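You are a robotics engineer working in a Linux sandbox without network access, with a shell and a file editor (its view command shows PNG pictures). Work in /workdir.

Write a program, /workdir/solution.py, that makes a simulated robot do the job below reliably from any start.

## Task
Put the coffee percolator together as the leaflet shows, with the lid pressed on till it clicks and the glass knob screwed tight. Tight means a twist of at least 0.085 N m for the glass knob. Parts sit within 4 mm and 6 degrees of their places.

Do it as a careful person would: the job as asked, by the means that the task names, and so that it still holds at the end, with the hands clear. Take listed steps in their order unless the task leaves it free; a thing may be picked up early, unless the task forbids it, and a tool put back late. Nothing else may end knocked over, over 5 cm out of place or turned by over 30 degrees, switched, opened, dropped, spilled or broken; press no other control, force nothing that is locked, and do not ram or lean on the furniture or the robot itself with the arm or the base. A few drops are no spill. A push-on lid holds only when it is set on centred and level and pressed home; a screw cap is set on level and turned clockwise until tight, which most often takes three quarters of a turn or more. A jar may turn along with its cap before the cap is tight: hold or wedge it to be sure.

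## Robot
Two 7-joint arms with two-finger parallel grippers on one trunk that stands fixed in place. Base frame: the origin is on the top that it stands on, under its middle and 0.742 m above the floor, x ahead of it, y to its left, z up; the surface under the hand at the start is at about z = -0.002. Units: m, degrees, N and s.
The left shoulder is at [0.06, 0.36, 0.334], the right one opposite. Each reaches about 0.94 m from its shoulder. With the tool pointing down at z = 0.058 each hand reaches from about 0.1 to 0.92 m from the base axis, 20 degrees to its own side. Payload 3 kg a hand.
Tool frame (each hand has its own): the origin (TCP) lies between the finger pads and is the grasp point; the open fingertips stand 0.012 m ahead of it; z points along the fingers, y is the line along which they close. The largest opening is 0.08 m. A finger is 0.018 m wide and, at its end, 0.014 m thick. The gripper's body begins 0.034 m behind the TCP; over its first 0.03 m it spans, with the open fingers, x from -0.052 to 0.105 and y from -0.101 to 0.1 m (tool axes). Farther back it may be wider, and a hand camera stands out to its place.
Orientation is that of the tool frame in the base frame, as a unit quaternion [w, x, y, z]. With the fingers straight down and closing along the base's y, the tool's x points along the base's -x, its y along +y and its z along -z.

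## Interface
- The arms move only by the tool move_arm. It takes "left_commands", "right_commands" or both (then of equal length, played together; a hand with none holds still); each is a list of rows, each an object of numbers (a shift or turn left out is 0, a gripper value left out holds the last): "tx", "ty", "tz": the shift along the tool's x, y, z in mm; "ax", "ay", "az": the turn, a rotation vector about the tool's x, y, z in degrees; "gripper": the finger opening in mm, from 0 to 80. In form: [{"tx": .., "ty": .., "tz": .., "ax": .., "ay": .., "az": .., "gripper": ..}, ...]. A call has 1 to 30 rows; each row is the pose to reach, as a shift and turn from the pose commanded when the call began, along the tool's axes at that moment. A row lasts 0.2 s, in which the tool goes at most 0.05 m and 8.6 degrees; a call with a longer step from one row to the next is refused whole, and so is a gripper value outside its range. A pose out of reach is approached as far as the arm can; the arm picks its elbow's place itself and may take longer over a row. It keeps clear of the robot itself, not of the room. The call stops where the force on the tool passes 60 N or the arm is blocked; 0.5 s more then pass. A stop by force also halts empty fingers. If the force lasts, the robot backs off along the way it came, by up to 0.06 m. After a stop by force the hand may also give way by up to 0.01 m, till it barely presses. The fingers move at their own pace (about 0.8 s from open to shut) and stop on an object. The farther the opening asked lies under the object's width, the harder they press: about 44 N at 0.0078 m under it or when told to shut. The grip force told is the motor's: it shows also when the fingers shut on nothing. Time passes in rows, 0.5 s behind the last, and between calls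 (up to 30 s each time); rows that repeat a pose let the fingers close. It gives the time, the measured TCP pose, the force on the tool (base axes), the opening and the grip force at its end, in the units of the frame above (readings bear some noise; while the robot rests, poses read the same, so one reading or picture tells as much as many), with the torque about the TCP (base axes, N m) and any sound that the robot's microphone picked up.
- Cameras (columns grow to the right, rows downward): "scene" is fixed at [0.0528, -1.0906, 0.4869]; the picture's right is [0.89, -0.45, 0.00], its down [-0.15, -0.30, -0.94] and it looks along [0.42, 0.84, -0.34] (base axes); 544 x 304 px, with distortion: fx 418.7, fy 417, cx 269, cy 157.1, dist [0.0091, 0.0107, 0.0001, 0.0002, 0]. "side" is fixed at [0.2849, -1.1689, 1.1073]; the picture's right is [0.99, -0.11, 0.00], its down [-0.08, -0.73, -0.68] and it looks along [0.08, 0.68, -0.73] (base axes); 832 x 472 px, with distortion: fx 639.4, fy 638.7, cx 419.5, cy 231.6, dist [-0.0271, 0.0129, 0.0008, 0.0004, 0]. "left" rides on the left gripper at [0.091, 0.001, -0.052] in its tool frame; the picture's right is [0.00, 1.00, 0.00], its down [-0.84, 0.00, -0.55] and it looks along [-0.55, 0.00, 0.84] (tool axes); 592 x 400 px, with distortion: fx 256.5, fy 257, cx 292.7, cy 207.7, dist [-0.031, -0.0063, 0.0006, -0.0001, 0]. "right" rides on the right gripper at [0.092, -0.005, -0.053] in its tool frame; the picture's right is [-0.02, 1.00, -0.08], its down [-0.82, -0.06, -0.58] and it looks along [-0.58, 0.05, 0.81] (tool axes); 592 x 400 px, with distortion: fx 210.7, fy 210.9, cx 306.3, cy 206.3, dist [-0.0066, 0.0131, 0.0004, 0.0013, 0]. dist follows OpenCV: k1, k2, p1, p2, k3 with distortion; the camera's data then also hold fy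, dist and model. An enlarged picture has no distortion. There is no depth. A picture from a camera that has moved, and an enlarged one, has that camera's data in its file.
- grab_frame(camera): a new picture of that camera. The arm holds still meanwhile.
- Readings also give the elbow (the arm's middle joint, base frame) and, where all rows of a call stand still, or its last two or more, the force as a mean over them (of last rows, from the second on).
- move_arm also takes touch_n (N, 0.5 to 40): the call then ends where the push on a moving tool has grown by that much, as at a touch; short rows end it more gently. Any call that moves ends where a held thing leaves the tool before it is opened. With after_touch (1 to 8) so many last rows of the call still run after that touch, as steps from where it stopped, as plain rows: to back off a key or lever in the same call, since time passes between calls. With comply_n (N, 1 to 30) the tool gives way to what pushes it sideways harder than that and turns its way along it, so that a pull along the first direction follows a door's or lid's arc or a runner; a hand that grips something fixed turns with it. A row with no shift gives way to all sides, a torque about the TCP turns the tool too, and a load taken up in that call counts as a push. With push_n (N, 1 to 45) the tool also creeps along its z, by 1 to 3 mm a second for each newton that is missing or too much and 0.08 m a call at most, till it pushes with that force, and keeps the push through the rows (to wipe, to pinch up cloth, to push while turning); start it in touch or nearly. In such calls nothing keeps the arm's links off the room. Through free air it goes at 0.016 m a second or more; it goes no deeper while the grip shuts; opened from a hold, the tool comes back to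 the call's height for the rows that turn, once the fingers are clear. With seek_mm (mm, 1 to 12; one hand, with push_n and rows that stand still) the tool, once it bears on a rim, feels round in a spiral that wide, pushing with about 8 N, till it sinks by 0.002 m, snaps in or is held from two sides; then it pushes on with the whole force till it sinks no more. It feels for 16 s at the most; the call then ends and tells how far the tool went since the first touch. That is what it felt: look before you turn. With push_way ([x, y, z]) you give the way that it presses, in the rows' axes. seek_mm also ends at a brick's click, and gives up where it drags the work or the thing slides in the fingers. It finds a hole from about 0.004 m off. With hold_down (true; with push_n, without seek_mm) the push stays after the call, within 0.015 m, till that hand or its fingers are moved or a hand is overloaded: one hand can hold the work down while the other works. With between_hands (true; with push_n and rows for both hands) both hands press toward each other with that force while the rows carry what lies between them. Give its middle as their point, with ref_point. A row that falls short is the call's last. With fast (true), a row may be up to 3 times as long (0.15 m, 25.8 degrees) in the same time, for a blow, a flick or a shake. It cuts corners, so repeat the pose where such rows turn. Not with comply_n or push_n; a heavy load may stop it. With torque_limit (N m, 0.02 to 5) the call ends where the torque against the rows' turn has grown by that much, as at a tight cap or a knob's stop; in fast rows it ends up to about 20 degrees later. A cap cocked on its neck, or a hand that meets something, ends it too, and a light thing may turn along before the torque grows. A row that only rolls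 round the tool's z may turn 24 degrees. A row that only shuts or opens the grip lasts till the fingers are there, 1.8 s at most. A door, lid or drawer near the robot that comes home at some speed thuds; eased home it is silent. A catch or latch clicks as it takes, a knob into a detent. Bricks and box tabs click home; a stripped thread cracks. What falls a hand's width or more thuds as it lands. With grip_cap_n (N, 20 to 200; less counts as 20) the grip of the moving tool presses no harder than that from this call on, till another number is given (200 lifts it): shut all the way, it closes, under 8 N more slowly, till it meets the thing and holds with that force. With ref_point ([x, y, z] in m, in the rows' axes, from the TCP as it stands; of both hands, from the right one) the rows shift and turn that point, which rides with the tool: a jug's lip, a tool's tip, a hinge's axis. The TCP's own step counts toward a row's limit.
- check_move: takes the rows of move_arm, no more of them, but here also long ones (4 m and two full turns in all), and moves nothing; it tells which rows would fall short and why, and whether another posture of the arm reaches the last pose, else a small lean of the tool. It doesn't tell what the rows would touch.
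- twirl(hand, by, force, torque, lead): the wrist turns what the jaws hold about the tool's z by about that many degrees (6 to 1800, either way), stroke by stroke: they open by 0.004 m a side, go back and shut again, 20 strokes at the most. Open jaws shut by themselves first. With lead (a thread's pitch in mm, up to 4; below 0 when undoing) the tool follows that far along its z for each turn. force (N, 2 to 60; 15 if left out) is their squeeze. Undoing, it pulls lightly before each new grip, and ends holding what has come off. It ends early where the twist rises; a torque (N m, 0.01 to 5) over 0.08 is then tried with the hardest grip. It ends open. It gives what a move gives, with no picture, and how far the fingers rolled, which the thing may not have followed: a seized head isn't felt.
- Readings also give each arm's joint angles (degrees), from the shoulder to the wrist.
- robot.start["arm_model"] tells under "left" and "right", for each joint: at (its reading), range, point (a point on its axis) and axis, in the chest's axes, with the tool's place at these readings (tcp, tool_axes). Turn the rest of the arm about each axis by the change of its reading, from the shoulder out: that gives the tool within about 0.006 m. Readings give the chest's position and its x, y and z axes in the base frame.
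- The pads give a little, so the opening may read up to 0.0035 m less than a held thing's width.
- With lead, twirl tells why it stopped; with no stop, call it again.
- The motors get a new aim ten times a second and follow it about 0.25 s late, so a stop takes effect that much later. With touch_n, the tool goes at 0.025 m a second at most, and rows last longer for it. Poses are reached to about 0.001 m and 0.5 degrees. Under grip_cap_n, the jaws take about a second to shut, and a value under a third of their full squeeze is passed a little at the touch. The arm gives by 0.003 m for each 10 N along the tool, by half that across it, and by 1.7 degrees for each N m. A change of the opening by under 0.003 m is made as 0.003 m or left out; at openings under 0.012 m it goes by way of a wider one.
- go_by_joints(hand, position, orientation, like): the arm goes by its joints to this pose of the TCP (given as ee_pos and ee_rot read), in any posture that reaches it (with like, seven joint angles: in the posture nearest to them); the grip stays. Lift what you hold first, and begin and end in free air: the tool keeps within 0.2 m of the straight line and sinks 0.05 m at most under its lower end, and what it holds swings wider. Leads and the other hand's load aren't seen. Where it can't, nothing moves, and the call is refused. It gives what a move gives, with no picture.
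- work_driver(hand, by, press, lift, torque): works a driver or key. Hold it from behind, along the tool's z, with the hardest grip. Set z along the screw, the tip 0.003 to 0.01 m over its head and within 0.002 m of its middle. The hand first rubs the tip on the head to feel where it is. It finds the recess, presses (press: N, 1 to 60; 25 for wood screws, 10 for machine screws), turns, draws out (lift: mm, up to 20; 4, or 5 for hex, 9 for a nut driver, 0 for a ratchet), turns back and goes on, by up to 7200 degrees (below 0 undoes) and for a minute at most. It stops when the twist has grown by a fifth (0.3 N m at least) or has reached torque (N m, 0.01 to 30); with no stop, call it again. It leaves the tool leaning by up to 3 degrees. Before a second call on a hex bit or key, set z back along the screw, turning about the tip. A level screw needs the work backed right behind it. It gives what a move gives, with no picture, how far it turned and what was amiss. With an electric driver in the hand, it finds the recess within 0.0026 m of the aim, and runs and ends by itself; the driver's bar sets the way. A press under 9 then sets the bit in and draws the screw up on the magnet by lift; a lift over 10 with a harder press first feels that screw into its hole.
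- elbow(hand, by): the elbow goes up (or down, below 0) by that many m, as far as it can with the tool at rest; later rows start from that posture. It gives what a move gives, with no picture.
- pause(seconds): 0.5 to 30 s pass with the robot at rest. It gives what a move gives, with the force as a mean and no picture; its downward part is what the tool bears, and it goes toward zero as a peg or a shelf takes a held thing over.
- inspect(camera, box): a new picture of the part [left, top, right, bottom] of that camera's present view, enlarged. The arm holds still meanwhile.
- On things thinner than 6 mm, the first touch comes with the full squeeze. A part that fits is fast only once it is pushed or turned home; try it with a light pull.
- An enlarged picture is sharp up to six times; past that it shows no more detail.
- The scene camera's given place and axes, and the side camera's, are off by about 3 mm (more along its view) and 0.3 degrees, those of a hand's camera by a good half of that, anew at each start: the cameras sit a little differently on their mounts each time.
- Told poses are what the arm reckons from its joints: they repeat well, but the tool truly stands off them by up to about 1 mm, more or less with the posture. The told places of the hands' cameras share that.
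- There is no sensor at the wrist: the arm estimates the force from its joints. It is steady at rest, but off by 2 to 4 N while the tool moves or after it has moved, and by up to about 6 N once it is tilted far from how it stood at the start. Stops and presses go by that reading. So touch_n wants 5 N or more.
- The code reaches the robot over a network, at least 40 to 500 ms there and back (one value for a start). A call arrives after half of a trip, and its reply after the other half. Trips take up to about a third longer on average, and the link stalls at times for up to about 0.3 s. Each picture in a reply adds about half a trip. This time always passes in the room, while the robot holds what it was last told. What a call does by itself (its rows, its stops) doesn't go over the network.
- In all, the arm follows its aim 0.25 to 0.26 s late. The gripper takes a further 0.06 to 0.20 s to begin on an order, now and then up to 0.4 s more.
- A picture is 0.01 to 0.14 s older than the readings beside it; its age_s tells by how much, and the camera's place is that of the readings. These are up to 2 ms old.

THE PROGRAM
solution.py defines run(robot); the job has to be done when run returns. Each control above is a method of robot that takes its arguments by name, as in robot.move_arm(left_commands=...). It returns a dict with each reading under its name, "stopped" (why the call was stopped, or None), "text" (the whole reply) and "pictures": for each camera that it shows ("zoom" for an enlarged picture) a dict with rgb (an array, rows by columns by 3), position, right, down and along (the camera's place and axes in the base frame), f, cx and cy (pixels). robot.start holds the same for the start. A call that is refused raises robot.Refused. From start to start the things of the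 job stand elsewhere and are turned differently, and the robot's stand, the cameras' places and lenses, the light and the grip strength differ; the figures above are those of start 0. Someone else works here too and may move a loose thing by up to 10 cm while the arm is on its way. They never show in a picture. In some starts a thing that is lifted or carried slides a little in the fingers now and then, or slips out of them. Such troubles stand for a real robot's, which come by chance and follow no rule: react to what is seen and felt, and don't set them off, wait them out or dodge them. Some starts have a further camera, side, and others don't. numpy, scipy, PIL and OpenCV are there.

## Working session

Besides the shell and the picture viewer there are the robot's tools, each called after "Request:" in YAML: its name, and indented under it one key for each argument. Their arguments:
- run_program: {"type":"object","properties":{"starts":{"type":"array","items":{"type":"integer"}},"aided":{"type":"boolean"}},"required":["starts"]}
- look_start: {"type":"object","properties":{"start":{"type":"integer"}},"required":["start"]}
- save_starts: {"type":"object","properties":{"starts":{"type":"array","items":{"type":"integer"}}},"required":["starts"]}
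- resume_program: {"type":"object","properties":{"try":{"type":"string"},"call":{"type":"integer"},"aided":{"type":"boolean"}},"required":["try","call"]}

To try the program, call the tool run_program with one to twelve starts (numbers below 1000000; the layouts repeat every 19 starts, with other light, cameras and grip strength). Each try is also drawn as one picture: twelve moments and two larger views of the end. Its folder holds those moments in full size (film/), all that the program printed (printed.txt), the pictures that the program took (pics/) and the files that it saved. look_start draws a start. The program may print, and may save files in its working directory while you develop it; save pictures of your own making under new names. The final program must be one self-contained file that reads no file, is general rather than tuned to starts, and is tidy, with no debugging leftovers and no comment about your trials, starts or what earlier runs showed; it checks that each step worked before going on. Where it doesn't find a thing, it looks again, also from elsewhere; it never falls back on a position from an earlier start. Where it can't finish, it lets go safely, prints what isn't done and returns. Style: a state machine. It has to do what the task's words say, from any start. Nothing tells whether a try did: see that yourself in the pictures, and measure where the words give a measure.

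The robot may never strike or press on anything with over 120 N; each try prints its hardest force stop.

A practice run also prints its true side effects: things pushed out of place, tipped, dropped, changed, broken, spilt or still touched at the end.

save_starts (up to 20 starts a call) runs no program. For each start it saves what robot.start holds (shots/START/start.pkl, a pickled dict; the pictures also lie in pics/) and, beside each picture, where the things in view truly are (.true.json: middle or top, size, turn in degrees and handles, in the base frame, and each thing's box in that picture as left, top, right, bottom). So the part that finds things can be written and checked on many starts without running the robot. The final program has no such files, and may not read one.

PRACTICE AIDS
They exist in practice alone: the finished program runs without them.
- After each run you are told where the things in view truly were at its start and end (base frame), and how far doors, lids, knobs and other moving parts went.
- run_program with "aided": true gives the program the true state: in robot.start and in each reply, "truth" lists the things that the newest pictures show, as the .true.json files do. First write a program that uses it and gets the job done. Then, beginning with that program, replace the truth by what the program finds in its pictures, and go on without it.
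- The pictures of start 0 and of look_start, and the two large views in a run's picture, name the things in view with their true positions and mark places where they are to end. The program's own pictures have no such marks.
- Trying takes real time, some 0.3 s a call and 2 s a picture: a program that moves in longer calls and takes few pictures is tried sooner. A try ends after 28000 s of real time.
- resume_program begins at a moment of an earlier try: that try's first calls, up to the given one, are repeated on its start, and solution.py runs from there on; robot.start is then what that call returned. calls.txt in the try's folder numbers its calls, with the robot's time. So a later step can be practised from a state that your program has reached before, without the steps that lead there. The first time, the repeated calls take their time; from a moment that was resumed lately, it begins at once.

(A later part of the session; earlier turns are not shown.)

```bash
cd /workdir && cat src/40_motion.py src/50_eyes.py
```

```text
# ---------------------------------------------------------------- motion

class Trouble(Exception):
    """A step did not work out; the state machine decides what to do about it."""


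class Refusal(Trouble):
    """The robot would not carry out a call."""


def gaps(centres, radii, balls):
    """Smallest gap between each posture's balls (n, b, 3) and a set of fixed balls."""
    if not len(balls):
        return np.full(len(centres), 1.0)
    square = (centres ** 2).sum(-1)[..., None] + (balls[:, :3] ** 2).sum(-1) - 2 * centres @ balls[:, :3].T
    return ((np.sqrt(np.maximum(square, 0)) - balls[:, 3]).min(2) - radii).min(1)


class Hand:
    """One arm with its gripper and camera."""

    REST = np.array([-35.0, -35, 0, 110, 0, 105, -35])
    GIVE = 0.37 * MM                   # how far the arm and the pads give for each newton of push

    def __init__(self, robot, side, room):
        self.robot, self.side, self.room = robot, side, room
        self.other = None
        start, model = robot.start, robot.start['arm_model'][side]
        self.chain = Chain(side, model['range'])
        self.held = None               # the body in the fingers, in the tool frame
        self.grip = 0.0                # the opening at which they took it
        self.shunned = []              # postures that it failed to reach or to move on from
        self.heard = ''
        self.read(start)
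        self.aim = self.T              # the pose last commanded
        self.lens = start['pictures'][side]
        axes = np.array(start['chest axes']).T @ np.array(model['tool_axes']).T
        tool = pose(Rotation.from_matrix(axes).as_matrix(), self.T[:3, 3])
        self.told_mount = inverse(tool) @ camera_pose(self.lens)
        self.mount, self.calibrated = self.told_mount, False

    def read(self, reply):
        if self.side + '_ee_pos' not in reply:
            return
        w, x, y, z = reply[self.side + '_ee_rot']
        self.T = pose(Rotation.from_quat([x, y, z, w]).as_matrix(), reply[self.side + '_ee_pos'])
        self.joints = np.array(reply[self.side + '_joint angles'], float)
        self.balls = self.balls_at(self.joints)
        self.opening = reply[self.side + '_opening']
        self.force = np.array(reply[self.side + '_ft_force'], float)
        self.torque = np.array(reply[self.side + '_wrist_torque'], float)

    def call(self, control, **arguments):
        try:
            reply = getattr(self.robot, control)(**arguments)
        except self.robot.Refused as refusal:
            raise Refusal('%s was refused for the %s arm: %s' % (control, self.side, refusal))
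        self.read(reply)
        self.other.read(reply)
        self.heard += ' '.join(text for text in reply['text'].splitlines() if text.startswith('heard'))
        if self.held and (self.opening < self.grip - 3 * MM or 'left the tool' in (reply['stopped'] or '')):
            self.held, self.aim = None, self.T
            raise Trouble('it slipped out of the fingers')
        return reply

    def settle(self, seconds=0.6):
        self.call('pause', seconds=seconds)

    def play(self, rows, **options):
        """Plays rows of move_arm; tells why they were stopped, if they were."""
        return self.call('move_arm', **{self.side + '_commands': rows}, **options)['stopped']

    def load(self):
        """Balls on the corners of what it holds, in the tool frame."""
        corners = self.held.corners() if self.held else np.zeros((0, 3))
        corners = corners[::1 + len(corners) // 45]
        return np.column_stack([corners, np.full(len(corners), 0.004)])

    # -- clearance and paths

    def balls_at(self, joints):
        return np.column_stack([self.chain.balls(self.chain.frames(joints))[0], LINK_BALLS[:, 4]])

    @cached_property
    def resting_balls(self):
        return self.balls_at(self.REST)

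    def clearance(self, joints, opening=None, touching=(), alone=False):
        """Smallest gap to the room and to the robot itself, for each posture.

        The fingers and their load may touch the things named, and then the table too.
        Alone means that the other arm will have gone to rest.
        """
        frames = self.chain.frames(joints)
        half = (self.opening if opening is None else opening) / 2
        fingers = np.array([(0, way * (half + y), z, r) for way in (-1, 1)
                            for y, z, r in ((0.007, 0.003, 0.01), (0.016, -0.02, 0.013))])
        riding = np.vstack([fingers, self.load()])
        links, tool = self.chain.balls(frames), frames[:, 7]
        centres = np.concatenate([links, riding[:, :3] @ tool[:, :3, :3].transpose(0, 2, 1) + tool[:, None, :3, 3]], 1)
        radii = np.concatenate([LINK_BALLS[:, 4], riding[:, 3]])
        wrist = centres[:, WRIST_BALLS]
        folded = np.linalg.norm(wrist[:, :, None] - links[:, None, UPPER_BALLS], axis=-1) - radii[UPPER_BALLS]
        moving, carried = slice(UPPER_BALLS.stop, len(LINK_BALLS)), slice(len(LINK_BALLS), None)
        other = self.other.resting_balls if alone else self.other.balls
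        return np.min([gaps(centres, radii, np.vstack([other, self.other.chain.pedestal, TRUNK_BALLS])),
                       gaps(wrist, radii[WRIST_BALLS], self.chain.pedestal),
                       (folded.min(2) - radii[WRIST_BALLS]).min(1),
                       (self.room.distance(centres[:, moving]) - radii[moving]).min(1),
                       (self.room.distance(centres[:, carried], touching) - radii[carried]).min(1)], axis=0)

    def awkwardness(self, joints):
        """Low for postures with the elbow up and every joint well inside its range."""
        room = np.minimum(joints - self.chain.low, self.chain.high - joints)
        stretch = np.maximum(0, 60 - joints[:, 3]) / 25
        failed = sum(4.0 * (np.linalg.norm(joints - bad, axis=1) < 30) for bad in self.shunned)
        return ((np.maximum(0, 20 - room) / 12) ** 2).sum(1) + stretch ** 2 + failed \
            + (joints[:, 2] / 80) ** 2 + (joints[:, 4] / 120) ** 2 + (joints[:, 0] / 150) ** 2

    def best_posture(self, poses, gap=0.02, alone=True, **shape):
        """(cost, joints) of the best posture at the first pose from which the tool can go on to the others.

        The cost is infinite where there is none.
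        """
        track, cost = [], 0.0
        for T in poses:
            joints = self.chain.postures(T)
            joints = joints[self.chain.margin(joints) > 3]
            if not len(joints):
                return np.inf, None
            if track:
                change = np.linalg.norm(track[-1][:, None] - joints, axis=-1)
                joints, change = joints[change.argmin(1)], change.min(1)
                cost = cost + np.where(change < 70, (change / 50) ** 2, np.inf)
            cost = cost + self.awkwardness(joints) / len(poses)
            track.append(joints)
        order = np.argsort(cost)[:np.isfinite(cost).sum()]
        for batch in (order[:2], order[2:24:2]):
            if len(batch):
                clear = self.clearance(np.vstack([joints[batch] for joints in track]), alone=alone, **shape)
                clear = clear.reshape(len(poses), -1).min(0)
                total = np.where(clear >= gap, cost[batch] + 60 * np.maximum(0, gap + 0.025 - clear), np.inf)
                if np.isfinite(total.min()):
                    return total.min(), track[0][batch[total.argmin()]]
        return np.inf, None

    def way_is_clear(self, a, b, gap=0.03):
        """True if the straight way in joint space keeps its distance, or gains it from a tight end."""
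        count = int(np.abs(b - a).max() / 2.5) + 3
        way = np.linspace(a, b, count)
        clear = self.clearance(way)
        run = np.linspace(0, np.abs(b - a).max(), count) * 0.0005
        need = np.minimum(gap, np.minimum(clear[0] + run, clear[-1] + run[::-1]) - 0.004)
        return bool((clear >= need).all())

    def raised(self, joints, height):
        T = self.chain.tool(joints)
        return self.chain.nearest(shifted(T, UP * max(height - T[2, 3], 0.03)), joints)

    def find_way(self, goal):
        """Postures that lead to the goal: straight, over the top, or by two trees that grow together."""
        if self.way_is_clear(self.joints, goal):
            return [goal]
        for height in (0.0, 0.22, 0.26, 0.3, 0.35, 0.42):
            way = [self.joints, self.raised(self.joints, height), self.raised(goal, height), goal]
            if all(self.way_is_clear(a, b) for a, b in zip(way, way[1:])):
                return self.shorten(way)
        random = np.random.default_rng(0)
        trees = [[(self.joints, None)], [(goal, None)]]
        for attempt in range(500):
            grown, facing = trees[attempt % 2], trees[1 - attempt % 2]
            share = random.dirichlet([1, 1, 0.6])
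            via = share @ np.array([self.joints, goal, self.REST]) + random.normal(0, min(8 + attempt / 4, 45), 7)
            via = np.clip(via, self.chain.low + 8, self.chain.high - 8)
            via[3] = max(via[3], 45)
            if self.clearance(via)[0] < 0.035:
                continue
            ends = [min(tree, key=lambda node: norm(node[0] - via)) for tree in (grown, facing)]
            if not self.way_is_clear(ends[0][0], via):
                continue
            grown.append((via, ends[0]))
            if self.way_is_clear(via, ends[1][0]):
                halves = [[], []]
                for half, node in zip(halves, ends):
                    while node:
                        half.append(node[0])
                        node = node[1]
                way = halves[0][::-1] + [via] + halves[1]
                return self.shorten(way[::-1] if attempt % 2 else way)
        raise Trouble('no clear way for the %s arm' % self.side)

    def shorten(self, way):
        kept, at = [], 0
        while at < len(way) - 1:
            at = next((i for i in range(len(way) - 1, at + 1, -1) if self.way_is_clear(way[at], way[i])), at + 1)
            kept.append(way[at])
        return kept

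    def legs(self, a, b):
        """Cuts a way in joint space into legs along which the tool goes nearly straight."""
        tool = self.chain.frames(np.linspace(a, b, 15))[:, 7, :3, 3]
        off = np.linalg.norm(tool - np.linspace(tool[0], tool[-1], 15), axis=1).max()
        if off < 0.15 and tool[:, 2].min() > min(tool[0, 2], tool[-1, 2]) - 0.035:
            return [b]
        return self.legs(a, (a + b) / 2) + self.legs((a + b) / 2, b)

    def go(self, joints):
        """One leg of a way: by the joints, or else by the tool's poses along it."""
        way = self.chain.frames(np.linspace(self.joints, joints, 2 + int(norm(joints - self.joints) / 40)))[1:, 7]
        x, y, z, w = Rotation.from_matrix(way[-1, :3, :3]).as_quat().tolist()
        try:
            stopped = self.call('go_by_joints', hand=self.side, position=way[-1, :3, 3].tolist(),
                                orientation=[w, x, y, z], like=joints.tolist())['stopped']
        except Refusal:
            for T in way:
                self.move(T)
            return
        self.aim = self.T if stopped else way[-1]
        if stopped:
            raise Trouble('the %s arm was stopped: %s' % (self.side, stopped))

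    def travel(self, goal):
        """Goes to a posture along a clear way."""
        if np.abs(goal - self.joints).max() < 0.3:
            return
        self.shunned.append(goal)
        for via in self.find_way(goal):
            for joints in self.legs(self.joints, via):
                self.go(joints)
        self.shunned.pop()

    def rest(self):
        if np.abs(self.REST - self.joints).max() > 10:
            self.travel(self.REST)

    # -- straight moves

    def follow(self, goal, shares, **options):
        """Goes straight to a pose, with a row at each of some shares of the way; tells why it was stopped."""
        step, way = inverse(self.aim) @ goal, unit(goal[:3, 3] - self.aim[:3, 3])
        whole = np.r_[step[:3, 3] / MM, Rotation.from_matrix(step[:3, :3]).as_rotvec(degrees=True)]
        stopped = self.play([dict(zip(('tx', 'ty', 'tz', 'ax', 'ay', 'az'), (whole * share).tolist()))
                             for share in shares], **options)
        self.aim = shifted(goal, way * (way @ (self.T - goal)[:3, 3])) if stopped else goal
        if not self.is_at(self.aim, 1.6 * MM) and (stopped or 'touch_n' not in options):
            self.aim = self.T
        return stopped

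    def is_at(self, T, within=3 * MM):
        return np.abs(apply(self.T - T, 0.05 * np.eye(3))).max() < within

    def move(self, goal, speed=0.12, **options):
        """A straight move through free air, which has to arrive."""
        for _ in range(2):
            step = inverse(self.aim) @ goal
            rows = max(norm(step[:3, 3]) / (0.2 * speed), np.degrees(Rotation.from_matrix(step[:3, :3]).magnitude()) / 8)
            stopped = self.follow(goal, np.linspace(0, 1, min(int(rows) + 2, 31))[1:], **options)
            if self.is_at(goal):
                return
            if stopped and 'touch_n' not in options:
                break
        self.shunned.append(self.joints)
        raise Trouble('the %s hand did not arrive: %s' % (self.side, stopped or 'out of reach'))

    def feel_to(self, goal):
        """A slow move that fails at a touch."""
        self.move(goal, 0.025, touch_n=9)

    def lower(self, goal, snags):
        """Goes down to a pose or to a touch, slowly where the tool is at one of some heights."""
        for _ in range(4):
            top, bottom = self.aim[2, 3], goal[2, 3]
            slow = [z + MM * np.arange(-3.0, 5.0, 1.5) for z in snags]
            heights = np.sort(np.r_[np.arange(bottom, top, 0.04), np.ravel(slow)])[::-1]
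            heights = heights[(heights >= bottom) & (heights < top - 0.5 * MM)]
            if not len(heights) or not self.follow(goal, (top - heights) / (top - bottom), touch_n=6):
                return
            if top - self.T[2, 3] < 1 * MM:
                return

    def push(self, force, rolls, **options):
        """Presses down for a row at each of some rolls about the tool's z; tells why it was stopped."""
        stopped = self.play([{'az': float(roll)} for roll in rolls], push_n=force,
                            push_way=(-UP @ self.aim[:3, :3]).tolist(), **options)
        sunk = self.T[2, 3] - self.GIVE * force - self.aim[2, 3]
        self.aim = self.T if stopped else shifted(spun(self.aim, rolls[-1]), sunk * UP)
        return stopped

    def roll_room(self, way):
        """How many degrees the tool can roll about its z over the pot, clockwise (1) or back (-1)."""
        angles = np.arange(0, 151, 5)
        joints = self.joints + np.outer(way * self.chain.flip[1, 1] * angles, np.arange(7) == 6)
        clear = self.clearance(joints, touching=('pot', *PARTS))
        free = (joints[:, 6] > self.chain.low[6] + 12) & (joints[:, 6] < self.chain.high[6] - 12)
        free = (free | (angles < 20) & free[4]) & (clear > min(clear[0], 0.008) - 0.002)
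        return int(angles[max(np.cumprod(free).sum() - 1, 0)])

    def set_fingers(self, opening, **options):
        self.play([{'gripper': float(np.clip(opening / MM, 0, 80))}], **options)

    def release(self):
        """Opens the fingers a little, and takes back what is left of a push."""
        self.held = None
        self.set_fingers(self.opening + 0.012)
        if self.T[2, 3] - self.aim[2, 3] > 1.5 * MM:
            self.move(shifted(self.aim, (self.T - self.aim)[2, 3] * UP))

    # -- camera

    def view_from(self, tool):
        """The geometry of the camera's plain view with the tool at a pose."""
        return View(self.lens, self, tool)

    def look_at(self, points, border=6):
        """An enlarged picture that takes in these points, as far as the camera sees them."""
        plain = self.view_from(self.T)
        pixels = plain.project(points)
        size = np.array([plain.width, plain.height], float)
        low, high = np.clip(pixels.min(0) - border, 0, size), np.clip(pixels.max(0) + border, 0, size)
        span = size * np.clip(((high - low) / size).max(), 1 / 6, 1)
        corner = np.clip((low + high - span) / 2, 0, size - span)
        box = [int(round(v)) for v in (*corner, *(corner + span))]
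        picture = self.robot.inspect(camera=self.side, box=box)['pictures']['zoom']
        return View(picture, self, camera_pose(picture) @ inverse(self.told_mount))

    def picture_of(self, body, border=8):
        view = self.look_at(body.corners(), border)
        if body.shape is SHAPES['spring']:
            view.fill_coil(body.middle())
        return view

    def viewing_pose(self, camera, target, heading):
        """The tool pose that puts the camera at a place, looking at a target."""
        along = unit(np.subtract(target, camera))
        down = unit(np.cross(along, turn('z', heading)[:, 1]))
        return pose(np.column_stack([np.cross(down, along), down, along]), camera) @ inverse(self.mount)

    def look_from(self, cameras, target, headings=range(-180, 180, 30)):
        """Takes the camera to the most comfortable of some places, with the other arm out of the way."""
        self.other.rest()
        found = [self.best_posture([self.viewing_pose(camera, target, heading)], 0.03)
                 for camera in cameras for heading in headings]
        found = [(-cost - np.abs(joints - self.joints).max() / 90, joints) for cost, joints in found if cost < np.inf]
        for joints in best_few(found, 4):
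            try:
                self.travel(joints)
                return self.settle()
            except Trouble as trouble:
                print(trouble)
        raise Trouble('the %s camera cannot be brought there' % self.side)

    def calibrate(self):
        """Corrects the camera's place on its bracket by where it sees the open fingers."""
        view = self.look_at(apply(self.T, grid([-0.01, 0.01], [-0.058, 0.058], [-0.008, 0.014])))
        along = view.T[:3, 2]
        guesses = [match(view, view.gripper.moved(depth * MM * along), 7 * MM, 0.4 * MM, normal=along)
                   for depth in range(-10, 11)]
        agreeing, seen = best(fit([view], guess, (3, 3, 5, 0, 0, 0.03, 0), view.gripper, about=view.T)
                              for guess in best_few(guesses, 4))
        if agreeing > 0.72:
            self.mount, self.calibrated = inverse(seen.T) @ view.T, True


# ---------------------------------------------------------------- looking

TABLE_MIDDLE = np.array([0.38, 0.0, 0.0])


class Eyes:
    """Finds and measures things with the hands' cameras."""

    def __init__(self, room, hands):
        self.room, self.hands = room, hands
        self.surveys = 0

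    def look_from(self, cameras, target):
        """Brings a camera to one of some places; gives its hand."""
        near, far = self.hands if target[1] > 0 else self.hands[::-1]
        try:
            near.look_from(cameras, target)
            return near
        except Trouble:
            far.look_from(cameras, target)
            return far

    def survey(self):
        """Pictures of the whole table, from other places each time."""
        dx, dy, _ = min(self.surveys, 1) * 0.06 * turn('z', 140 * self.surveys)[:, 0]
        self.surveys += 1
        views = []
        for hand, way in zip(self.hands, (1, -1)):
            for x, y in ((0.40 + dx, (0.45 + dy) * way), (0.43 + dx, (0.12 + dy) * way)):
                hand.look_from([(x, y, 0.6)], (x, y, 0), [0])
                if not hand.calibrated:
                    hand.calibrate()
                views += [hand.look_at(grid([x0, x0 + 0.39], [y0, y0 + 0.56], [0]), 0)
                          for x0 in (-0.04, 0.30) for y0 in (y - 0.5, y - 0.06)]
        self.room.map_table(views)
        return views

    def gauge(self):
        """Views of the pot from two heights tell the size of the parts and the height of the table."""
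        pot, axis = self.room.pot, self.room.pot.T[:3, 3]
        frame = pot.place(circle(72, 130)[:, :3])
        hand = self.look_from([axis + 0.58 * UP], axis)
        views = [hand.look_at(frame)]
        hand.look_from([axis + 0.36 * UP], axis)
        views.append(hand.look_at(frame))
        _, pot = best(match(views[1], Body(pot.shape, pot.T, size), 0.012) for size in np.arange(0.86, 1.1, 0.01))
        _, pot = best(match(views[1], pot.turned(yaw), 0.002) for yaw in range(0, 360, 3))
        for _ in range(3):
            (_, far), (agreeing, near) = (fit([view], match(view, pot, 0.003, 0.5 * MM)[1], (5, 5, 30, 0, 0, 3, 0))
                                          for view in views)
            rims = [body.place(0.14 * UP) - view.eye for body, view in zip((far, near), views)]
            scale = (views[1].eye[2] - views[0].eye[2]) / (rims[0][2] - rims[1][2])
            origin = views[1].eye + scale * (near.T[:3, 3] - views[1].eye)
            pot = Body(pot.shape, pose(near.T[:3, :3], origin), pot.size * scale)
        if agreeing < 0.55 or abs(pot.T[2, 3]) > 0.03:
            raise Trouble('the pot does not look as it should')
        self.room.size, self.room.table = pot.size, pot.T[2, 3]
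        self.room.put('pot', pot)

    def see_pot(self, hand, yaws=(0,)):
        """Finds the pot anew, near where it was."""
        pot = self.room.pot
        view = hand.look_at(pot.place(circle(72, 135)[:, :3]))
        held = [hand.held.carried(view.tool)] if hand.held else []
        _, pot = match(view, pot, 0.015, 0.6 * MM, held, by_colour=False)
        _, pot = best(match(view, pot.turned(yaw), 1 * MM, 0.6 * MM, held, by_colour=False) for yaw in yaws)
        agreeing, pot = fit([view], pot, (2, 2, 0.4, 0, 0, 2, 0), others=held)
        if agreeing < 0.45:
            raise Trouble('the pot is not where it was')
        self.room.put('pot', pot)

    def revisit_pot(self):
        axis = self.room.pot.T[:3, 3]
        self.see_pot(self.look_from([axis + 0.42 * UP], axis), range(0, 360, 3))

    def see_held(self, hand):
        """Measures how the part sits in the fingers, in which it may have slid."""
        view = hand.picture_of(hand.held.carried(hand.T), 14)
        held = hand.held.carried(view.tool)
        play = (0.5, 0.3, 1, 0.5, 1, 0, held.shape.slack)
        agreeing, seen = fit([view], held, play, about=view.tool)
        if agreeing < 0.75:
            slid = [held.carried(view.tool @ pose(turn('y', tilt), (x * MM, 0, z * MM)) @ inverse(view.tool))
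                    for x, z, tilt in grid((0, -3, 3), np.arange(-4.5, 14, 1.5), range(-12, 13, 3))]
            slid = best_few(((match(view, body, 0.5 * MM, by_colour=False)[0], body) for body in slid), 6)
            agreeing, seen = best([(agreeing + 0.05, seen)] + [fit([view], body, play, about=view.tool) for body in slid])
        if agreeing < 0.5:
            raise Trouble('it does not sit well in the fingers')
        hand.held = seen.carried(inverse(view.tool))

    def see_seat(self, hand, name):
        """The seat of the held part, measured on the thing that guides it there."""
        self.see_pot(hand)
        room, guide = self.room, PARTS[name].guide
        others = room.others(guide) + [hand.held.carried(hand.T)]
        if name == 'handle':
            view = hand.look_at(room.pot.place(room.pot.shape.solids[2].corners), 20)
            _, pot = best(match(view, room.pot.turned(yaw), 0.7 * MM, 0.3 * MM, others, by_colour=False)
                          for yaw in range(-10, 11))
            agreeing, pot = fit([view], pot, (0.5, 0.5, 0.3, 0, 0, 2, 0), others=others, reach=1)
            if agreeing < 0.5:
                raise Trouble('the socket is not where it was')
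            room.put('pot', pot)
        if guide == 'pot':
            return room.seat(name)
        body = room.things[guide]
        top = UP * body.shape.corners[:, 2].max()
        view = hand.look_at(body.corners()[body.shape.corners[:, 2] > top[2] - 0.03])
        _, seen = match(view, body, 3 * MM, 0.25 * MM, others, by_colour=False)
        agreeing, seen = fit([view], seen, (2, 2, 0.3, 0.5, 0.5, 0, 0), body, others, pose(p=body.place(top)))
        return room.seat(name).moved(level(seen.place(top) - body.place(top)) * (agreeing > 0.45))

    def see_seated(self, hand, name):
        """True if the part is seen to sit in its seat."""
        room = self.room
        places = grid([0.1, 0.2], [-0.15, 0.15], [0.33]) if name == 'handle' else circle(60, 400, 4)[:, :3]
        hand.look_from(room.pot.place(places), room.pot.place((0.04 * (name == 'handle'), 0, 0.12)))
        self.see_pot(hand, range(0, 360, 3) if name == 'knob' else (0,))
        seat, others = room.seat(name), room.others(name, *['pot'] * (name == 'lid'))
        view = hand.picture_of(seat)
        _, body = match(view, seat, 3 * MM, 0.4 * MM, others, by_colour=False)
        agreeing, body = fit([view], body, (1, 1, 2, 1, 1, 1, seat.shape.slack), seat, others)
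        return agreeing > 0.55 and room.sits(name, body)

    def from_two_sides(self, spot, height, picture):
        """Two pictures of a spot from above, chosen so that the pot stands in the way of neither."""
        across = np.cross(UP, unit(level(spot - self.room.pot.T[:3, 3]) + (MM, 0, 0)))
        over = level(spot) + height * UP
        return [picture(self.look_from([over + way * across + share * level(TABLE_MIDDLE - spot)
                                        for share in (0, 0.25)], spot)) for way in (-0.08, 0.08)]

    def locate(self, name, spot):
        """The part near a spot, however it stands, lies or leans there, or None."""
        room = self.room
        views = self.from_two_sides(level(spot), 0.48, lambda hand: hand.look_at(level(spot) + circle(180, 30, 16)[:, :3]))
        searches = [(room.standing(name) + room.lying(name), False), (room.perched(name, (5, 20, 40)), True)]
        if norm(level(spot - room.pot.T[:3, 3])) < 0.2:
            searches.insert(1, (room.perched(name, np.arange(PARTS[name].seat, PARTS[name].entry + 20, 14)), True))
        for stances, loose in searches:
            score, body = room.search(name, views, stances, loose)
            if score < 0.25:
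                continue
            close = self.from_two_sides(body.middle(), 0.38, lambda hand: hand.picture_of(body, 16))
            if not loose:
                _, body = best([room.search(name, close, stances), room.confirm(name, close, body, loose)])
            lean = 5 if loose else 0
            agreeing, body = fit(close, body, (3, 3, 3, lean, lean, 5, body.shape.slack), others=room.others(name), reach=3)
            if agreeing > 0.6:
                return body
        return None
```

```bash
cd /workdir && cat src/60_plan.py
```

```text
# ---------------------------------------------------------------- grasps and postures

HOVER, LIFT = 0.06, 0.07
PITCHES = (0, -15, 15, -22, 22, -30, 30, -45, 45, -60, 60, -75, 75)

# A grasp is the tool's pose in the thing's frame, with the width between the fingers.
Grasp = namedtuple('Grasp', 'cost T width')
# A pick begins at a posture over the thing, and ends with a shift of it.
Pick = namedtuple('Pick', 'cost name hand joints grasp shift')


def cheapest(plans):
    return min((plan for plan in plans if plan and plan[0] < np.inf), key=lambda plan: plan[0], default=None)


def effort(a, b):
    return norm(a - b) / 100


def wide_opening(width):
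    return min(width + 0.022, 0.08)


class Planner:
    """Chooses the hand, the grasp and the postures for bringing a part to its seat."""

    def __init__(self, room, hands):
        self.room, self.hands = room, hands

    def grasps(self, name):
        """Grasps from above and at a slant; all but the handle's can be spun about the thing's axis."""
        room, size = self.room, self.room.size * MM
        if name == 'pot' and 'lid' in room.seated:
            top = room.seated[-1]
            return [grasp._replace(T=inverse(room.pot.T) @ room.seat(top).T @ grasp.T) for grasp in self.grasps(top)[:1]]
        if name == 'pot':
            return [Grasp(0, pose(DOWN, (0, 48.5 * size, 134 * size + 12 * MM)), 3 * size)]
        part, found = PARTS[name], []
        holds = [(0, 0, 0, 0, part.width)]       # cost, heading, x, further depth, width
        if name == 'handle':
            holds = [hold for heading in (0, 180) for hold in (
                (0, heading, -22, 0, 17.6), (1.5, heading, 0, 4, 19.6), (1.5, heading + 90, -15.7, 12, 52.6))]
        for pitch in PITCHES:
            lean = np.radians(abs(pitch))
            height = part.tips * size + (12 * np.cos(lean) + 8 * np.sin(lean)) * MM
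            if room.things[name].T[2, 2] < 0.5:
                height = (part.tips + 8) * size
            found += [Grasp(cost + abs(pitch) / (8 if name in ROUND else 24),
                            pose(tool_axes(heading, pitch), (x * size, 0, height - depth * size)), width * size)
                      for cost, heading, x, depth, width in holds]
        return sorted(found, key=lambda grasp: grasp.cost)

    def lift(self, name):
        """The shift that takes a part out of the pot, or off the table past whatever overhangs it."""
        body, seat = self.room.things[name], self.room.seat(name, PARTS[name].clear)
        if norm(level(body.T[:3, 3] - seat.T[:3, 3])) < 0.04:
            return max((seat.T - body.T)[2, 3], 0.04) * UP
        away, corners = unit(level(body.middle() - self.room.pot.middle())), body.corners()
        for aside in (0, 0.04, 0.08):
            shift = LIFT * UP + aside * away
            gap = self.room.distance(corners + np.linspace(0 * shift, shift, 12)[:, None], (name,)).min(1)
            if gap.min() > min(gap[0], 5 * MM) - 2 * MM:
                return shift
        return LIFT * UP

    def picks(self, hand, name, grasp, shift):
        """The ways in which a hand can take a thing with a grasp."""
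        body, opening = self.room.things[name], wide_opening(grasp.width)
        tips = grid([-0.008, 0.008], np.array([-1, 1]) * (opening / 2 + 0.014), [0.012])
        for spin in [0] if name == 'handle' else range(0, 360, 15 if body.T[2, 2] > 0.5 else 180):
            T = spun(body.T, spin) @ grasp.T
            rise = max(self.room.table + 1.5 * MM - apply(T, tips)[:, 2].min(), 0)
            if rise > 10 * MM:
                continue
            T = shifted(T, rise * UP)
            cost, joints = hand.best_posture([backed_off(T, HOVER), T, shifted(T, shift)], 0.005, opening=opening,
                                             touching=(name, *(self.room.seated if name == 'pot' else ())))
            if cost < np.inf:
                yield Pick(cost + grasp.cost + 0.3 * effort(hand.joints, joints), name, hand, joints,
                           grasp._replace(T=inverse(body.T) @ T), shift)

    def release_height(self, name, grasp):
        """Where the part is let go. The spring's seat lies deeper than the fingers reach, so it slides down."""
        if name != 'spring':
            return PARTS[name].seat
        return float(np.interp(angle_between(grasp.T[:3, 2], -UP), (0, 45, 60), (114, 136, 141)))

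    def sidesteps(self, hand, name, grasp):
        """Shifts from over the seat, in the tool frame, after which the camera sees the pot past the held part."""
        held = self.room.seat(name, PARTS[name].clear)
        above = held.T @ grasp.T
        target = self.room.pot.place(np.array((SOCKET_X, 0, SOCKET_TOP) if name == 'handle' else (0, 0, 150)) * MM)
        found = []
        for shift in circle(40 if name == 'handle' else 100, 25, 24)[:, :3]:
            view = hand.view_from(shifted(above, shift))
            shown = view.shows(target + circle(15, 0, 8)[:, :3], [held.moved(shift)]).mean()
            found.append((shown - 0.3 * np.abs(view.project(target) / view.centre - 1).max(), shift @ above[:3, :3]))
        return [best(entry for entry in found if way * entry[1][1] > 0)[1] for way in (-1, 1)]

    def placings(self, hand, name, grasp):
        """(cost, posture beside the seat) for each way of putting the part on with a grasp."""
        low, high = (self.room.seat(name, height).T for height in (self.release_height(name, grasp), PARTS[name].clear))
        for step in self.sidesteps(hand, name, grasp):
            for spin in range(0, 360, 20) if name in ROUND else [0]:
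                above, end = spun(high, spin) @ grasp.T, spun(low, spin) @ grasp.T
                beside = above @ pose(p=step)
                cost, joints = hand.best_posture([beside, above, end], 0.002,
                                                 opening=grasp.width + 0.01, touching=('pot', *PARTS))
                if cost < np.inf:
                    below = level(beside[:3, 3]) + grid([0], [0], [0.02, 0.06, 0.1, 0.14])
                    yield cost + 20 * max(0.05 - self.room.distance(below, (name,)).min(), 0), joints

    def free_spots(self, name, near):
        """A few places on the bare table with room around them."""
        spots = grid(np.arange(0.25, 0.56, 0.05), np.arange(-0.4, 0.41, 0.05), [self.room.table + 0.03])
        room = np.minimum(self.room.distance(spots, (name,)), MOUNTS.distance(spots) - 0.05)
        return best_few(((min(gap, 0.12) + 0.05 * self.room.bare_share(spot, 0.06) - 0.1 * norm(spot - near)
                          - 0.1 * norm(spot - TABLE_MIDDLE), level(spot)) for spot, gap in zip(spots, room)), 3)

    def set_downs(self, hand, name, grasp, near):
        """(cost, posture over the place, body there) for each way of standing the part on the table."""
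        for spot in self.free_spots(name, near):
            for yaw in range(0, 360, 30):
                body = self.room.resting(name, yaw).moved(spot)
                end = body.T @ grasp.T
                cost, joints = hand.best_posture([shifted(end, LIFT * UP), end, backed_off(end, HOVER)], 0.006,
                                                 opening=grasp.width + 0.012, touching=(name,))
                if cost < np.inf:
                    yield cost, joints, body

    def set_down(self, hand, name, grasp):
        """The best way of standing the held part on the table so that it can be taken again, or None."""
        ways = self.set_downs(hand, name, grasp, hand.T[:3, 3])
        ways = best_few(((-way[0] - effort(hand.joints, way[1]), way) for way in ways), 12)
        for way in ways:
            with self.room.supposing(name, way[2]):
                if self.direct(name):
                    return way
        return cheapest(ways)

    def direct(self, name):
        """The best pick with which the part can go straight to its seat, or None."""
        chosen, shift = None, self.lift(name)
        for grasp in self.grasps(name):
            if chosen and chosen.cost < grasp.cost + 2.5:
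                break
            for hand in self.hands:
                picks = list(self.picks(hand, name, grasp, shift))
                placings = list(self.placings(hand, name, picks[0].grasp)) if picks else []
                chosen = cheapest([chosen] + [pick._replace(cost=pick.cost + cost + effort(pick.joints, joints))
                                              for pick in picks for cost, joints in placings])
        return chosen

    def by_the_table(self, name):
        """The best pick with which the part can be stood on a free spot, or None."""
        shift, near = self.lift(name), self.room.things[name].middle()
        picks = [pick for grasp in self.grasps(name) for hand in self.hands for pick in self.picks(hand, name, grasp, shift)]
        return next((pick for pick in sorted(picks, key=lambda pick: pick.cost)[:20]
                     if any(self.set_downs(pick.hand, name, pick.grasp, near))), None)

    def making_room(self, name):
        """A pick of the loose part, or of the pot, that is in this part's way, or None."""
        room, middle = self.room, self.room.things[name].middle()
        for other in PARTS:
            if other in room.things and other not in (name, *room.seated) and room.things[other].distance([middle])[0] < 0.1:
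                with room.supposing(other, None):
                    freed = self.direct(name) or self.by_the_table(name)
                pick = freed and self.by_the_table(other)
                if pick:
                    return pick
        for far, angle in grid((0.025, 0.045, 0.08), (0, -45, 45)):
            shift = far * turn('z', angle) @ unit(level(room.pot.middle() - middle))
            corners = room.pot.moved(shift).corners()
            if min(room.distance(corners, ('pot', *room.seated)).min(), MOUNTS.distance(corners).min()) > 0.005:
                with room.supposing('pot', room.pot.moved(shift)):
                    freed = self.direct(name) or self.by_the_table(name)
                if freed:
                    return cheapest(pick for hand in self.hands for pick in self.picks(hand, 'pot', self.grasps('pot')[0], shift))
        return None
```

```bash
cd /workdir && cat src/70_job.py; cat build.sh rs.sh lg.sh lf.sh; cat dev/m_job.py
```

```text
# ---------------------------------------------------------------- the job

TRIES = 8                              # troubles with one part before the job is given up
TIGHT = 0.125                          # N m; the twist asked for, with a margin for the reading's noise
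NUDGES = np.vstack([np.zeros(3), circle(1.2, 0, 4)[:, :3], circle(2.4, 0, 6)[:, :3]])


class Job:
    """The state machine. Each state is a method that returns the next one, or raises a Trouble."""

    def __init__(self, robot):
        self.room = Room()
        self.hands = [Hand(robot, side, self.room) for side in ('left', 'right')]
        self.hands[0].other, self.hands[1].other = self.hands[::-1]
        self.eyes = Eyes(self.room, self.hands)
        self.planner = Planner(self.room, self.hands)
        self.troubles = Counter()
        self.gauged = False
        self.fastened = set()          # the lid once it has clicked, the knob once it is tight
        self.ruled_out = []            # places at which the part that is due turned out not to be
        self.hand = self.hands[0]      # the hand at work
        self.pick = None               # what it takes, and how
        self.taken = None              # that thing as it lay
        self.goal = None               # that thing where it is to go

    @property
    def due(self):
        """The part whose turn it is."""
        return next((name for name in PARTS if name not in self.room.seated), None)

    def run(self):
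        state = self.begin
        while state:
            try:
                state = state()
            except Trouble as trouble:
                print('%s: %s' % (self.due, trouble))
                state = self.retry(self.recover)

    def retry(self, state):
        self.troubles[self.due] += 1
        return state if self.troubles[self.due] <= TRIES else self.finish

    # -- looking around

    def begin(self):
        for hand in self.hands:
            hand.move(shifted(hand.T, UP * max(0.38 - hand.T[2, 3], 0)))
        return self.survey

    def survey(self):
        """Looks over the whole table for the pot and the loose things."""
        room = self.room
        for hand in self.hands:
            hand.set_fingers(0.08)
        views = self.eyes.survey()
        loose = [name for name in ('lid', 'basket', 'spreader', 'stem', 'knob', 'block', 'handle', 'spring')
                 if name not in room.seated]
        room.things = {name: body for name, body in room.things.items() if name not in loose}
        room.unseen_height = 0.16
        score, pot = room.search('pot', views, room.standing('pot'))
        if score < 0.3:
            raise Trouble('the pot is not to be seen')
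        room.put('pot', pot)
        if self.gauged:
            self.eyes.revisit_pot()
        else:
            self.eyes.gauge()
        self.gauged = True
        for name in loose:
            stances = room.standing(name) + room.lying(name) * bool(self.troubles)
            score, body = room.search(name, views, stances, avoid=self.ruled_out * (name == self.due))
            if score > 0.3:
                room.put(name, body)
        room.unseen_height = 0.0
        return self.examine if self.troubles[self.due] else self.approach

    def examine(self):
        """Looks closely at the pot and at the place where the part that is due was last seen."""
        room, name = self.room, self.due
        try:
            self.eyes.revisit_pot()
        except Trouble as trouble:
            print(trouble)
            return self.retry(self.survey)
        spot = room.things.get(name, room.pot).middle()
        body = self.eyes.locate(name, spot)
        if not body:
            print('%s: it is not to be seen there' % name)
            self.ruled_out = self.ruled_out[-1:] + [spot]
            return self.retry(self.survey)
        room.put(name, body)
        done = room.sits(name, body) and (name in self.fastened or name not in ('lid', 'knob'))
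        return self.accept if done else self.approach

    def recover(self):
        """Gets the hand free and clear after a trouble."""
        hand = self.hand
        if not self.gauged:
            return self.survey
        if hand.held:
            self.raise_held()
            return self.set_down
        if self.taken:
            self.room.put(self.pick.name, self.taken.moved(level(hand.T[:3, 3] - self.taken.middle())))
            self.taken = None
        hand.release()
        self.withdraw()
        hand.set_fingers(0.08)
        return self.examine

    # -- taking a thing

    def approach(self):
        name, planner = self.due, self.planner
        if name not in self.room.things:
            print('%s: it is not to be seen' % name)
            return self.retry(self.survey)
        self.pick = planner.direct(name) or planner.by_the_table(name) or planner.making_room(name)
        if not self.pick:
            raise Trouble('there is no way to take it')
        self.hand = self.pick.hand
        self.hand.other.rest()
        self.hand.set_fingers(wide_opening(self.pick.grasp.width))
        self.hand.travel(self.pick.joints)
        self.hand.settle()
        return self.shift_pot if self.pick.name == 'pot' else self.take

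    def take(self):
        """Looks at the part from over it and again from between the open fingers, and grips it."""
        hand, room, name, grasp = self.hand, self.room, self.pick.name, self.pick.grasp
        body, others = room.things[name], room.others(name)
        play = (2, 2, 1, 0, 0, 3, body.shape.slack)
        views = [hand.picture_of(body, 14)]
        score, body = match(views[0], body, 0.012, 0.6 * MM, others)
        agreeing, body = fit(views, body, play, others=others)
        if score < 0.2 or agreeing < 0.5:
            raise Trouble('the %s is not where it was' % name)
        hand.move(backed_off(body.T @ grasp.T, 0.035), 0.08)
        hand.feel_to(backed_off(body.T @ grasp.T, 2 * MM))
        views.append(hand.picture_of(body, 14))
        agreeing, body = fit(views, body, play, others=others)
        if agreeing < 0.55:
            raise Trouble('the %s is not between the fingers' % name)
        room.put(name, body)
        hand.feel_to(body.T @ grasp.T)
        hand.set_fingers(0, grip_cap_n=30)
        if abs(hand.opening + 1 * MM - grasp.width) > 3 * MM:
            raise Trouble('the fingers did not close on the %s' % name)
        held = body.carried(inverse(hand.T))
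        hand.held, hand.grip = held.moved((0, -apply(held.T, grasp.T[:3, 3])[1], 0)), hand.opening
        self.taken = room.things.pop(name)
        if name == self.due and name in ('lid', 'knob') and room.sits(name, body, (THREAD - 2) * (name == 'knob')):
            return self.press if name == 'lid' else self.screw
        hand.move(shifted(hand.aim, self.pick.shift), 0.08)
        return self.carry

    def carry(self):
        hand, name = self.hand, self.pick.name
        placings = self.planner.placings(hand, name, self.pick.grasp) if name == self.due else []
        placing = cheapest((cost + effort(hand.joints, joints), joints) for cost, joints in placings)
        if not placing:
            return self.retry(self.set_down)
        hand.travel(placing[1])
        hand.settle()
        return self.insert

    def set_down(self):
        """Stands the held part on a free spot, or else lays it back where it was."""
        hand, name = self.hand, self.pick.name
        _, joints, self.goal = self.planner.set_down(hand, name, self.pick.grasp) or (0, self.pick.joints, self.taken)
        hand.travel(joints)
        hand.settle()
        try:
            self.eyes.see_held(hand)
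        except Trouble as trouble:
            print('%s: %s' % (name, trouble))
        end = self.tool_for(self.goal)
        hand.move(shifted(end, 0.025 * UP), 0.08)
        hand.lower(shifted(end, -4 * MM * UP), [end[2, 3]])
        self.let_go()
        return self.examine

    def shift_pot(self):
        """Draws the pot a little way off the part that lies too near it."""
        hand = self.hand
        self.eyes.see_pot(hand)
        T = self.room.pot.T @ self.pick.grasp.T
        hand.move(backed_off(T, 0.035), 0.08)
        hand.feel_to(T)
        hand.set_fingers(0, grip_cap_n=30)
        hand.move(shifted(T, self.pick.shift), 0.025, touch_n=20)
        hand.release()
        self.room.put('pot', self.room.pot.moved(self.pick.shift))
        self.withdraw()
        return self.retry(self.examine)

    # -- putting a part on

    def insert(self):
        """Lowers the part onto its guide; where it is held up, tries again a little to the side."""
        hand, name, part = self.hand, self.due, PARTS[self.due]
        self.eyes.see_held(hand)
        self.goal = self.eyes.see_seat(hand, name)
        end = self.planner.release_height(name, self.pick.grasp) + THREAD * (name == 'knob')
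        hand.move(self.tool_at(part.clear + 10), 0.1)
        hand.move(self.tool_at(part.clear - 6), 0.08)
        hand.heard = ''
        for nudge in NUDGES:
            snags = [self.tool_at(height)[2, 3] for height in (part.entry, end)]
            hand.lower(shifted(self.tool_at(end - 3), nudge), snags[:1 + (part.entry - end > 6)])
            if self.height() < end + min(4, 0.65 * (part.entry - end)):
                return {'lid': self.press, 'knob': self.screw}.get(name, self.verify)
            hand.move(shifted(hand.aim, 6 * MM * UP), 0.04)
            self.eyes.see_held(hand)
        raise Trouble('it does not go in')

    def press(self):
        """Presses on the lid, harder each time, until it clicks."""
        hand = self.hand
        for force in (20, 33, 45, 45):
            if not self.clicked():
                hand.push(force, [0] * 10)
        if not self.clicked():
            hand.follow(shifted(hand.aim, -3 * MM * UP), [0.3, 0.6, 1, 1], touch_n=12)
        if not self.clicked():
            self.let_go()
            raise Trouble('it did not click')
        self.fastened.add('lid')
        return self.verify

    def screw(self):
        """Turns the knob stroke by stroke, pressing down so that the pot stays put.

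        The twist is read as the torque that goes when the fingers open.
        """
        hand, force, rolled = self.hand, 12, 0.0
        if angle_between(hand.T[:3, 2], -UP) > 3:
            self.let_go()
            return self.retry(self.examine)
        self.room.put('knob', hand.held.carried(hand.T))
        self.taken = None
        while rolled < 1100 and force <= 24:
            hand.release()
            back = hand.roll_room(-1)
            hand.follow(spun(hand.aim, -back), np.linspace(0, 1, 2 + back // 20)[1:])
            hand.set_fingers(0, grip_cap_n=200)
            stroke, before = hand.roll_room(1), hand.joints[6]
            if stroke < 30 or abs(hand.opening - hand.grip) > 3 * MM:
                raise Trouble('the hand cannot turn it')
            hand.push(force, [0] * 4)
            stopped = hand.push(force, np.arange(5, stroke - 14, 5), torque_limit=0.15)
            if stopped:
                hand.push(force, [0, 0, 0, 3, 6, 9, 12])
            rolled += abs(hand.joints[6] - before)
            twist = hand.torque[2]
            hand.set_fingers(hand.opening + 4 * MM)
            twist -= hand.torque[2]
            print('screw', bool(stopped), round(rolled), round(twist, 2), force, round(hand.T[2, 3] / MM, 1))
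            if twist > TIGHT:
                self.fastened.add('knob')
                return self.verify
            force += 2 * bool(stopped)
        raise Trouble('it does not get tight')

    def verify(self):
        self.let_go()
        if not self.eyes.see_seated(self.hand, self.due):
            raise Trouble('it does not seem to sit in its place')
        return self.accept

    def accept(self):
        self.room.seated.append(self.due)
        self.room.put('pot', self.room.pot)
        self.ruled_out = []
        for hand in self.hands:
            hand.shunned = []
        return self.approach if self.due else self.finish

    def finish(self):
        """Puts down whatever is still held, takes the hands away and tells how far the job got."""
        for step in [self.raise_held, self.set_down] * bool(self.hand.held) + [self.hand.rest, self.hand.other.rest]:
            try:
                step()
            except Trouble as trouble:
                print(trouble)
        left = [name for name in PARTS if name not in self.room.seated]
        print('Not done: %s not put on.' % ', '.join(left) if left else 'The percolator is put together.')

    # -- steps that the states share

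    def tool_for(self, body):
        """The tool pose that brings the held part to a pose; a round part keeps its present spin."""
        T = body.T
        if self.pick.name in ROUND and T[2, 2] > 0.99:
            now = (self.hand.aim @ self.hand.held.T)[:3, :3]
            T = pose(swing(now[:, 2], UP) @ now, T[:3, 3])
        return T @ inverse(self.hand.held.T)

    def tool_at(self, height):
        """The tool pose that holds the part over its seat, with its foot so many mm high in the pot."""
        return self.tool_for(self.goal.moved(UP * (height - PARTS[self.due].seat) * MM * self.room.size))

    def height(self):
        return self.room.pot.local((self.hand.T @ self.hand.held.T)[:3, 3])[2] / MM

    def clicked(self):
        return 'snap' in self.hand.heard or 'click' in self.hand.heard

    def raise_held(self):
        name, hand = self.pick.name, self.hand
        with self.room.supposing(name, hand.held.carried(hand.T)):
            shift = self.planner.lift(name)
        hand.move(shifted(hand.aim, shift), 0.05)

    def withdraw(self):
        """Draws the open hand back along its fingers, as far as there is room."""
        self.hand.follow(backed_off(self.hand.aim, HOVER), [0.15, 0.4, 0.7, 1])

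    def let_go(self):
        if self.hand.held:
            self.room.put(self.pick.name, self.hand.held.carried(self.hand.T))
        self.taken = None
        self.hand.release()
        self.withdraw()


def run(robot):
    Job(robot).run()
#!/bin/bash
# build.sh [dev main]: concatenates the sources
cd /workdir
if [ -n "$1" ]; then cat src/*.py dev/dbg.py "$@" > solution.py; else cat src/*.py > solution.py; fi
python3 -m py_compile solution.py && wc -l solution.py
#!/bin/bash
# rs.sh RUN STATE_PART [nth] [extra main]: builds a program that resumes there
d=$(ls -d /workdir/runs/$(printf %03d ${1%_*})_$( [[ $1 == *_* ]] && echo start${1#*_} || echo '*') | head -1)
f=$(ls $d/s*_$2.pk | sed -n "${3:-1}p"); echo $f
cd /workdir; echo "RESUME='$(base64 -w0 $f)'" > /tmp/resume.py; ./build.sh dev/m_job.py /tmp/resume.py $4
#!/bin/bash
# lg.sh RUN FROM-PATTERN [N]
d=$(ls -d /workdir/runs/$(printf %03d ${1%_*})_$( [[ $1 == *_* ]] && echo start${1#*_} || echo '*') | head -1)
grep -v ' paus ' $d/log.txt | sed -n "/$2/,\$p" | head -${3:-40} | sed "s/ q \[[^]]*\]//; s/, /,/g; s/the force on the tool changed by as much as was asked; the commanded pose now lies on the row's line,as far along as the tool got/TOUCH/; s/  */ /g" | cut -c1-${W:-400}
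#!/bin/bash
# lf.sh RUN FROM-PATTERN [N]: the log without plain moves
d=$(ls -d /workdir/runs/$(printf %03d ${1%_*})_$( [[ $1 == *_* ]] && echo start${1#*_} || echo '*') | head -1)
sed -n "/$2/,\$p" $d/log.txt | grep -E '^ |^>>|heard|REFUSED' | head -${3:-40} | sed "s/ q \[[^]]*\]//; s/, /,/g; s/the force on the tool changed by as much as was asked; the commanded pose now lies on the row's line,as far along as the tool got/TOUCH/; s/  */ /g; s/\[ /[/g; s/ \]/]/g; s/array//; s/tilt 0.0 //; s/^ fit//" | cut -c1-${W:-150}
_SH = dict(SHAPES, closed=CLOSED_POT)
def _sname(b): return next(n for n, s in _SH.items() if s is b.shape)
import sys as _sys
_fit = fit
def _draw(v, b, others, tag):
    im = v.rgb[:, :, ::-1].copy()
    P, px, n = v.edges_of(b, others)
    if len(P):
        g = v.pixel_size(b.place(P)); off, pl = v.nearest_edges(px, n, max(2, 0.5 * MM / np.median(g)))
        ok = (pl > 0.15) & (np.abs(off) < np.maximum(0.45 * MM / g, 1.3))
        for p, k in zip(px, ok): cv2.circle(im, tuple(np.round(p * 8).astype(int)), 12, (0, 255, 0) if k else (0, 0, 255), -1, cv2.LINE_AA, 3)
    cv2.putText(im, '%d %s' % (v.n, tag), (4, 20), 0, 0.7, (0, 255, 255), 2)
    cv2.imwrite('f%03d.jpg' % v.n, im)
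_bestfit = {}
def fit(views, body, play, expected=None, others=(), *a, **k):
    ag, b = _fit(views, body, play, expected, others, *a, **k)
    who = _sys._getframe(1).f_code.co_qualname.split('.<')[0].split('.')[-1]
    if who not in ('confirm', 'calibrate') and views:
        name = _sname(b)
        if ag >= _bestfit.get((views[-1].n, name), 0):
            _bestfit[views[-1].n, name] = ag
            e = expected or body
            dlog('   fit', who, name, 'v%d' % views[-1].n, 'ag %.2f' % ag, 'at', (b.T[:3, 3] * 1000).round(1), 'd', ((b.T[:3, 3] - e.T[:3, 3]) * 1000).round(1), 'tilt %.1f' % angle_between(b.T[:3, 2], e.T[:3, 2]), 'yaw %.1f' % bearing(b.T[:3, 0]), 's %.3f' % b.size)
            _draw(views[-1], b, others, '%s %s %.2f' % (who, name, ag))
    return ag, b
_search = Room.search
def _search2(self, name, views, stances, *a, **k):
    t = _time.process_time(); sc, b = _search(self, name, views, stances, *a, **k)
    dlog('   search', name, 'v%d..%d' % (views[0].n, views[-1].n), len(stances), 'score %.2f' % sc, b and ((b.middle() * 1000).round(), 'tilt %.0f yaw %.0f' % (angle_between(b.T[:3, 2], UP), bearing(b.T[:3, 0] + b.T[:3, 2]))), 'cpu %.0f' % (_time.process_time() - t))
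    return sc, b
Room.search = _search2
_height = Job.height
def _height2(self):
    h = _height(self); dlog('   height', self.due, '%.1f' % h); return h
Job.height = _height2
def _true(robot, name):
    t = next((t for k, t in robot.truth.items() if k.split()[-1] == {'spreader': 'plate'}.get(name, name)), None)
    return t and (t['centre'], t['yaw'], t['tilt'])
_locate = Eyes.locate
def _locate2(self, name, spot):
    b = _locate(self, name, spot); dlog('   locate', name, b and ((b.middle() * 1000).round(), round(angle_between(b.T[:3, 2], UP))), 'true', _true(self.hands[0].robot, name)); return b
Eyes.locate = _locate2
_seated = Eyes.see_seated
def _seated2(self, hand, name):
    b = _seated(self, hand, name); dlog('   seated', name, b, 'true', _true(hand.robot, name)); return b
Eyes.see_seated = _seated2
def _enc(x):
    if isinstance(x, Body): return ('B', _sname(x), x.T, x.size)
    if isinstance(x, Hand): return ('H', x.side)
    if isinstance(x, Grasp): return ('G', tuple(x))
    if isinstance(x, Pick): return ('P', [_enc(v) for v in x])
    if isinstance(x, Counter): return ('V', x)
    if isinstance(x, dict): return ('D', {k: _enc(v) for k, v in x.items()})
    if isinstance(x, list): return ('L', [_enc(v) for v in x if not isinstance(v, View)])
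    return ('V', x)
def _dec(x, job):
    k = x[0]
    if k == 'B': return Body(_SH[x[1]], x[2], x[3])
    if k == 'H': return job.hands[x[1] == 'right']
    if k == 'G': return Grasp(*x[1])
    if k == 'P': return Pick(*[_dec(v, job) for v in x[1]])
    if k == 'D': return {a: _dec(v, job) for a, v in x[1].items()}
    if k == 'L': return [_dec(v, job) for v in x[1]]
    return x[1]
def _snap(job, robot, state):
    st = {k: v for k, v in robot.start.items() if k not in ('pictures', 'truth', 'text')}
    st['pictures'] = {s: dict(robot.start['pictures'][s], rgb=np.zeros(robot.start['pictures'][s]['rgb'].shape[:2] + (0,))) for s in ('left', 'right')}
    pick = lambda o, no: {k: _enc(v) for k, v in vars(o).items() if k not in no and not callable(v)}
    d = dict(start=st, state=state, n=_n[0], k=robot.k, job=pick(job, ('room', 'hands', 'planner', 'eyes')), room=pick(job.room, ()), hands=[pick(h, ('robot', 'room', 'chain', 'lens', 'resting_balls')) for h in job.hands])
    d['room']['bare'] = ('V', job.room.bare.round(1))
    import zlib
    open('s%03d_%s_%s.pk' % (robot.k, state, job.due), 'wb').write(zlib.compress(_pk.dumps(d)))
def run(robot):
    import functools, zlib, base64
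    robot = _Rob(robot)
    d = _pk.loads(zlib.decompress(base64.b64decode(RESUME))) if 'RESUME' in globals() else None
    if d: robot.start = d['start']; robot.k = d['k']; _n[0] = d['n']
    job = Job(robot)
    def wrapped(name, f):
        @functools.wraps(f)
        def g():
            if _sys._getframe(1).f_code.co_name == 'run':
                dlog('==', name, job.due, 'call', robot.k)
                _snap(job, robot, name)
            return f()
        return g
    for name, f in list(vars(Job).items()):
        if callable(f) and hasattr(f, '__code__') and f.__code__.co_argcount == 1 and name != 'run': setattr(job, name, wrapped(name, getattr(job, name)))
    if d:
        for o, vs in [(job, d['job']), (job.room, d['room']), *zip(job.hands, d['hands'])]:
            for k, v in vs.items(): setattr(o, k, _dec(v, job))
        job.begin = wrapped(d['state'], getattr(job, d['state']))
    try:
        (experiment(job, robot) if 'experiment' in globals() else job.run())
    finally:
        dlog('seated', len(job.room.seated), 'cpu %.0f' % _time.process_time())
```

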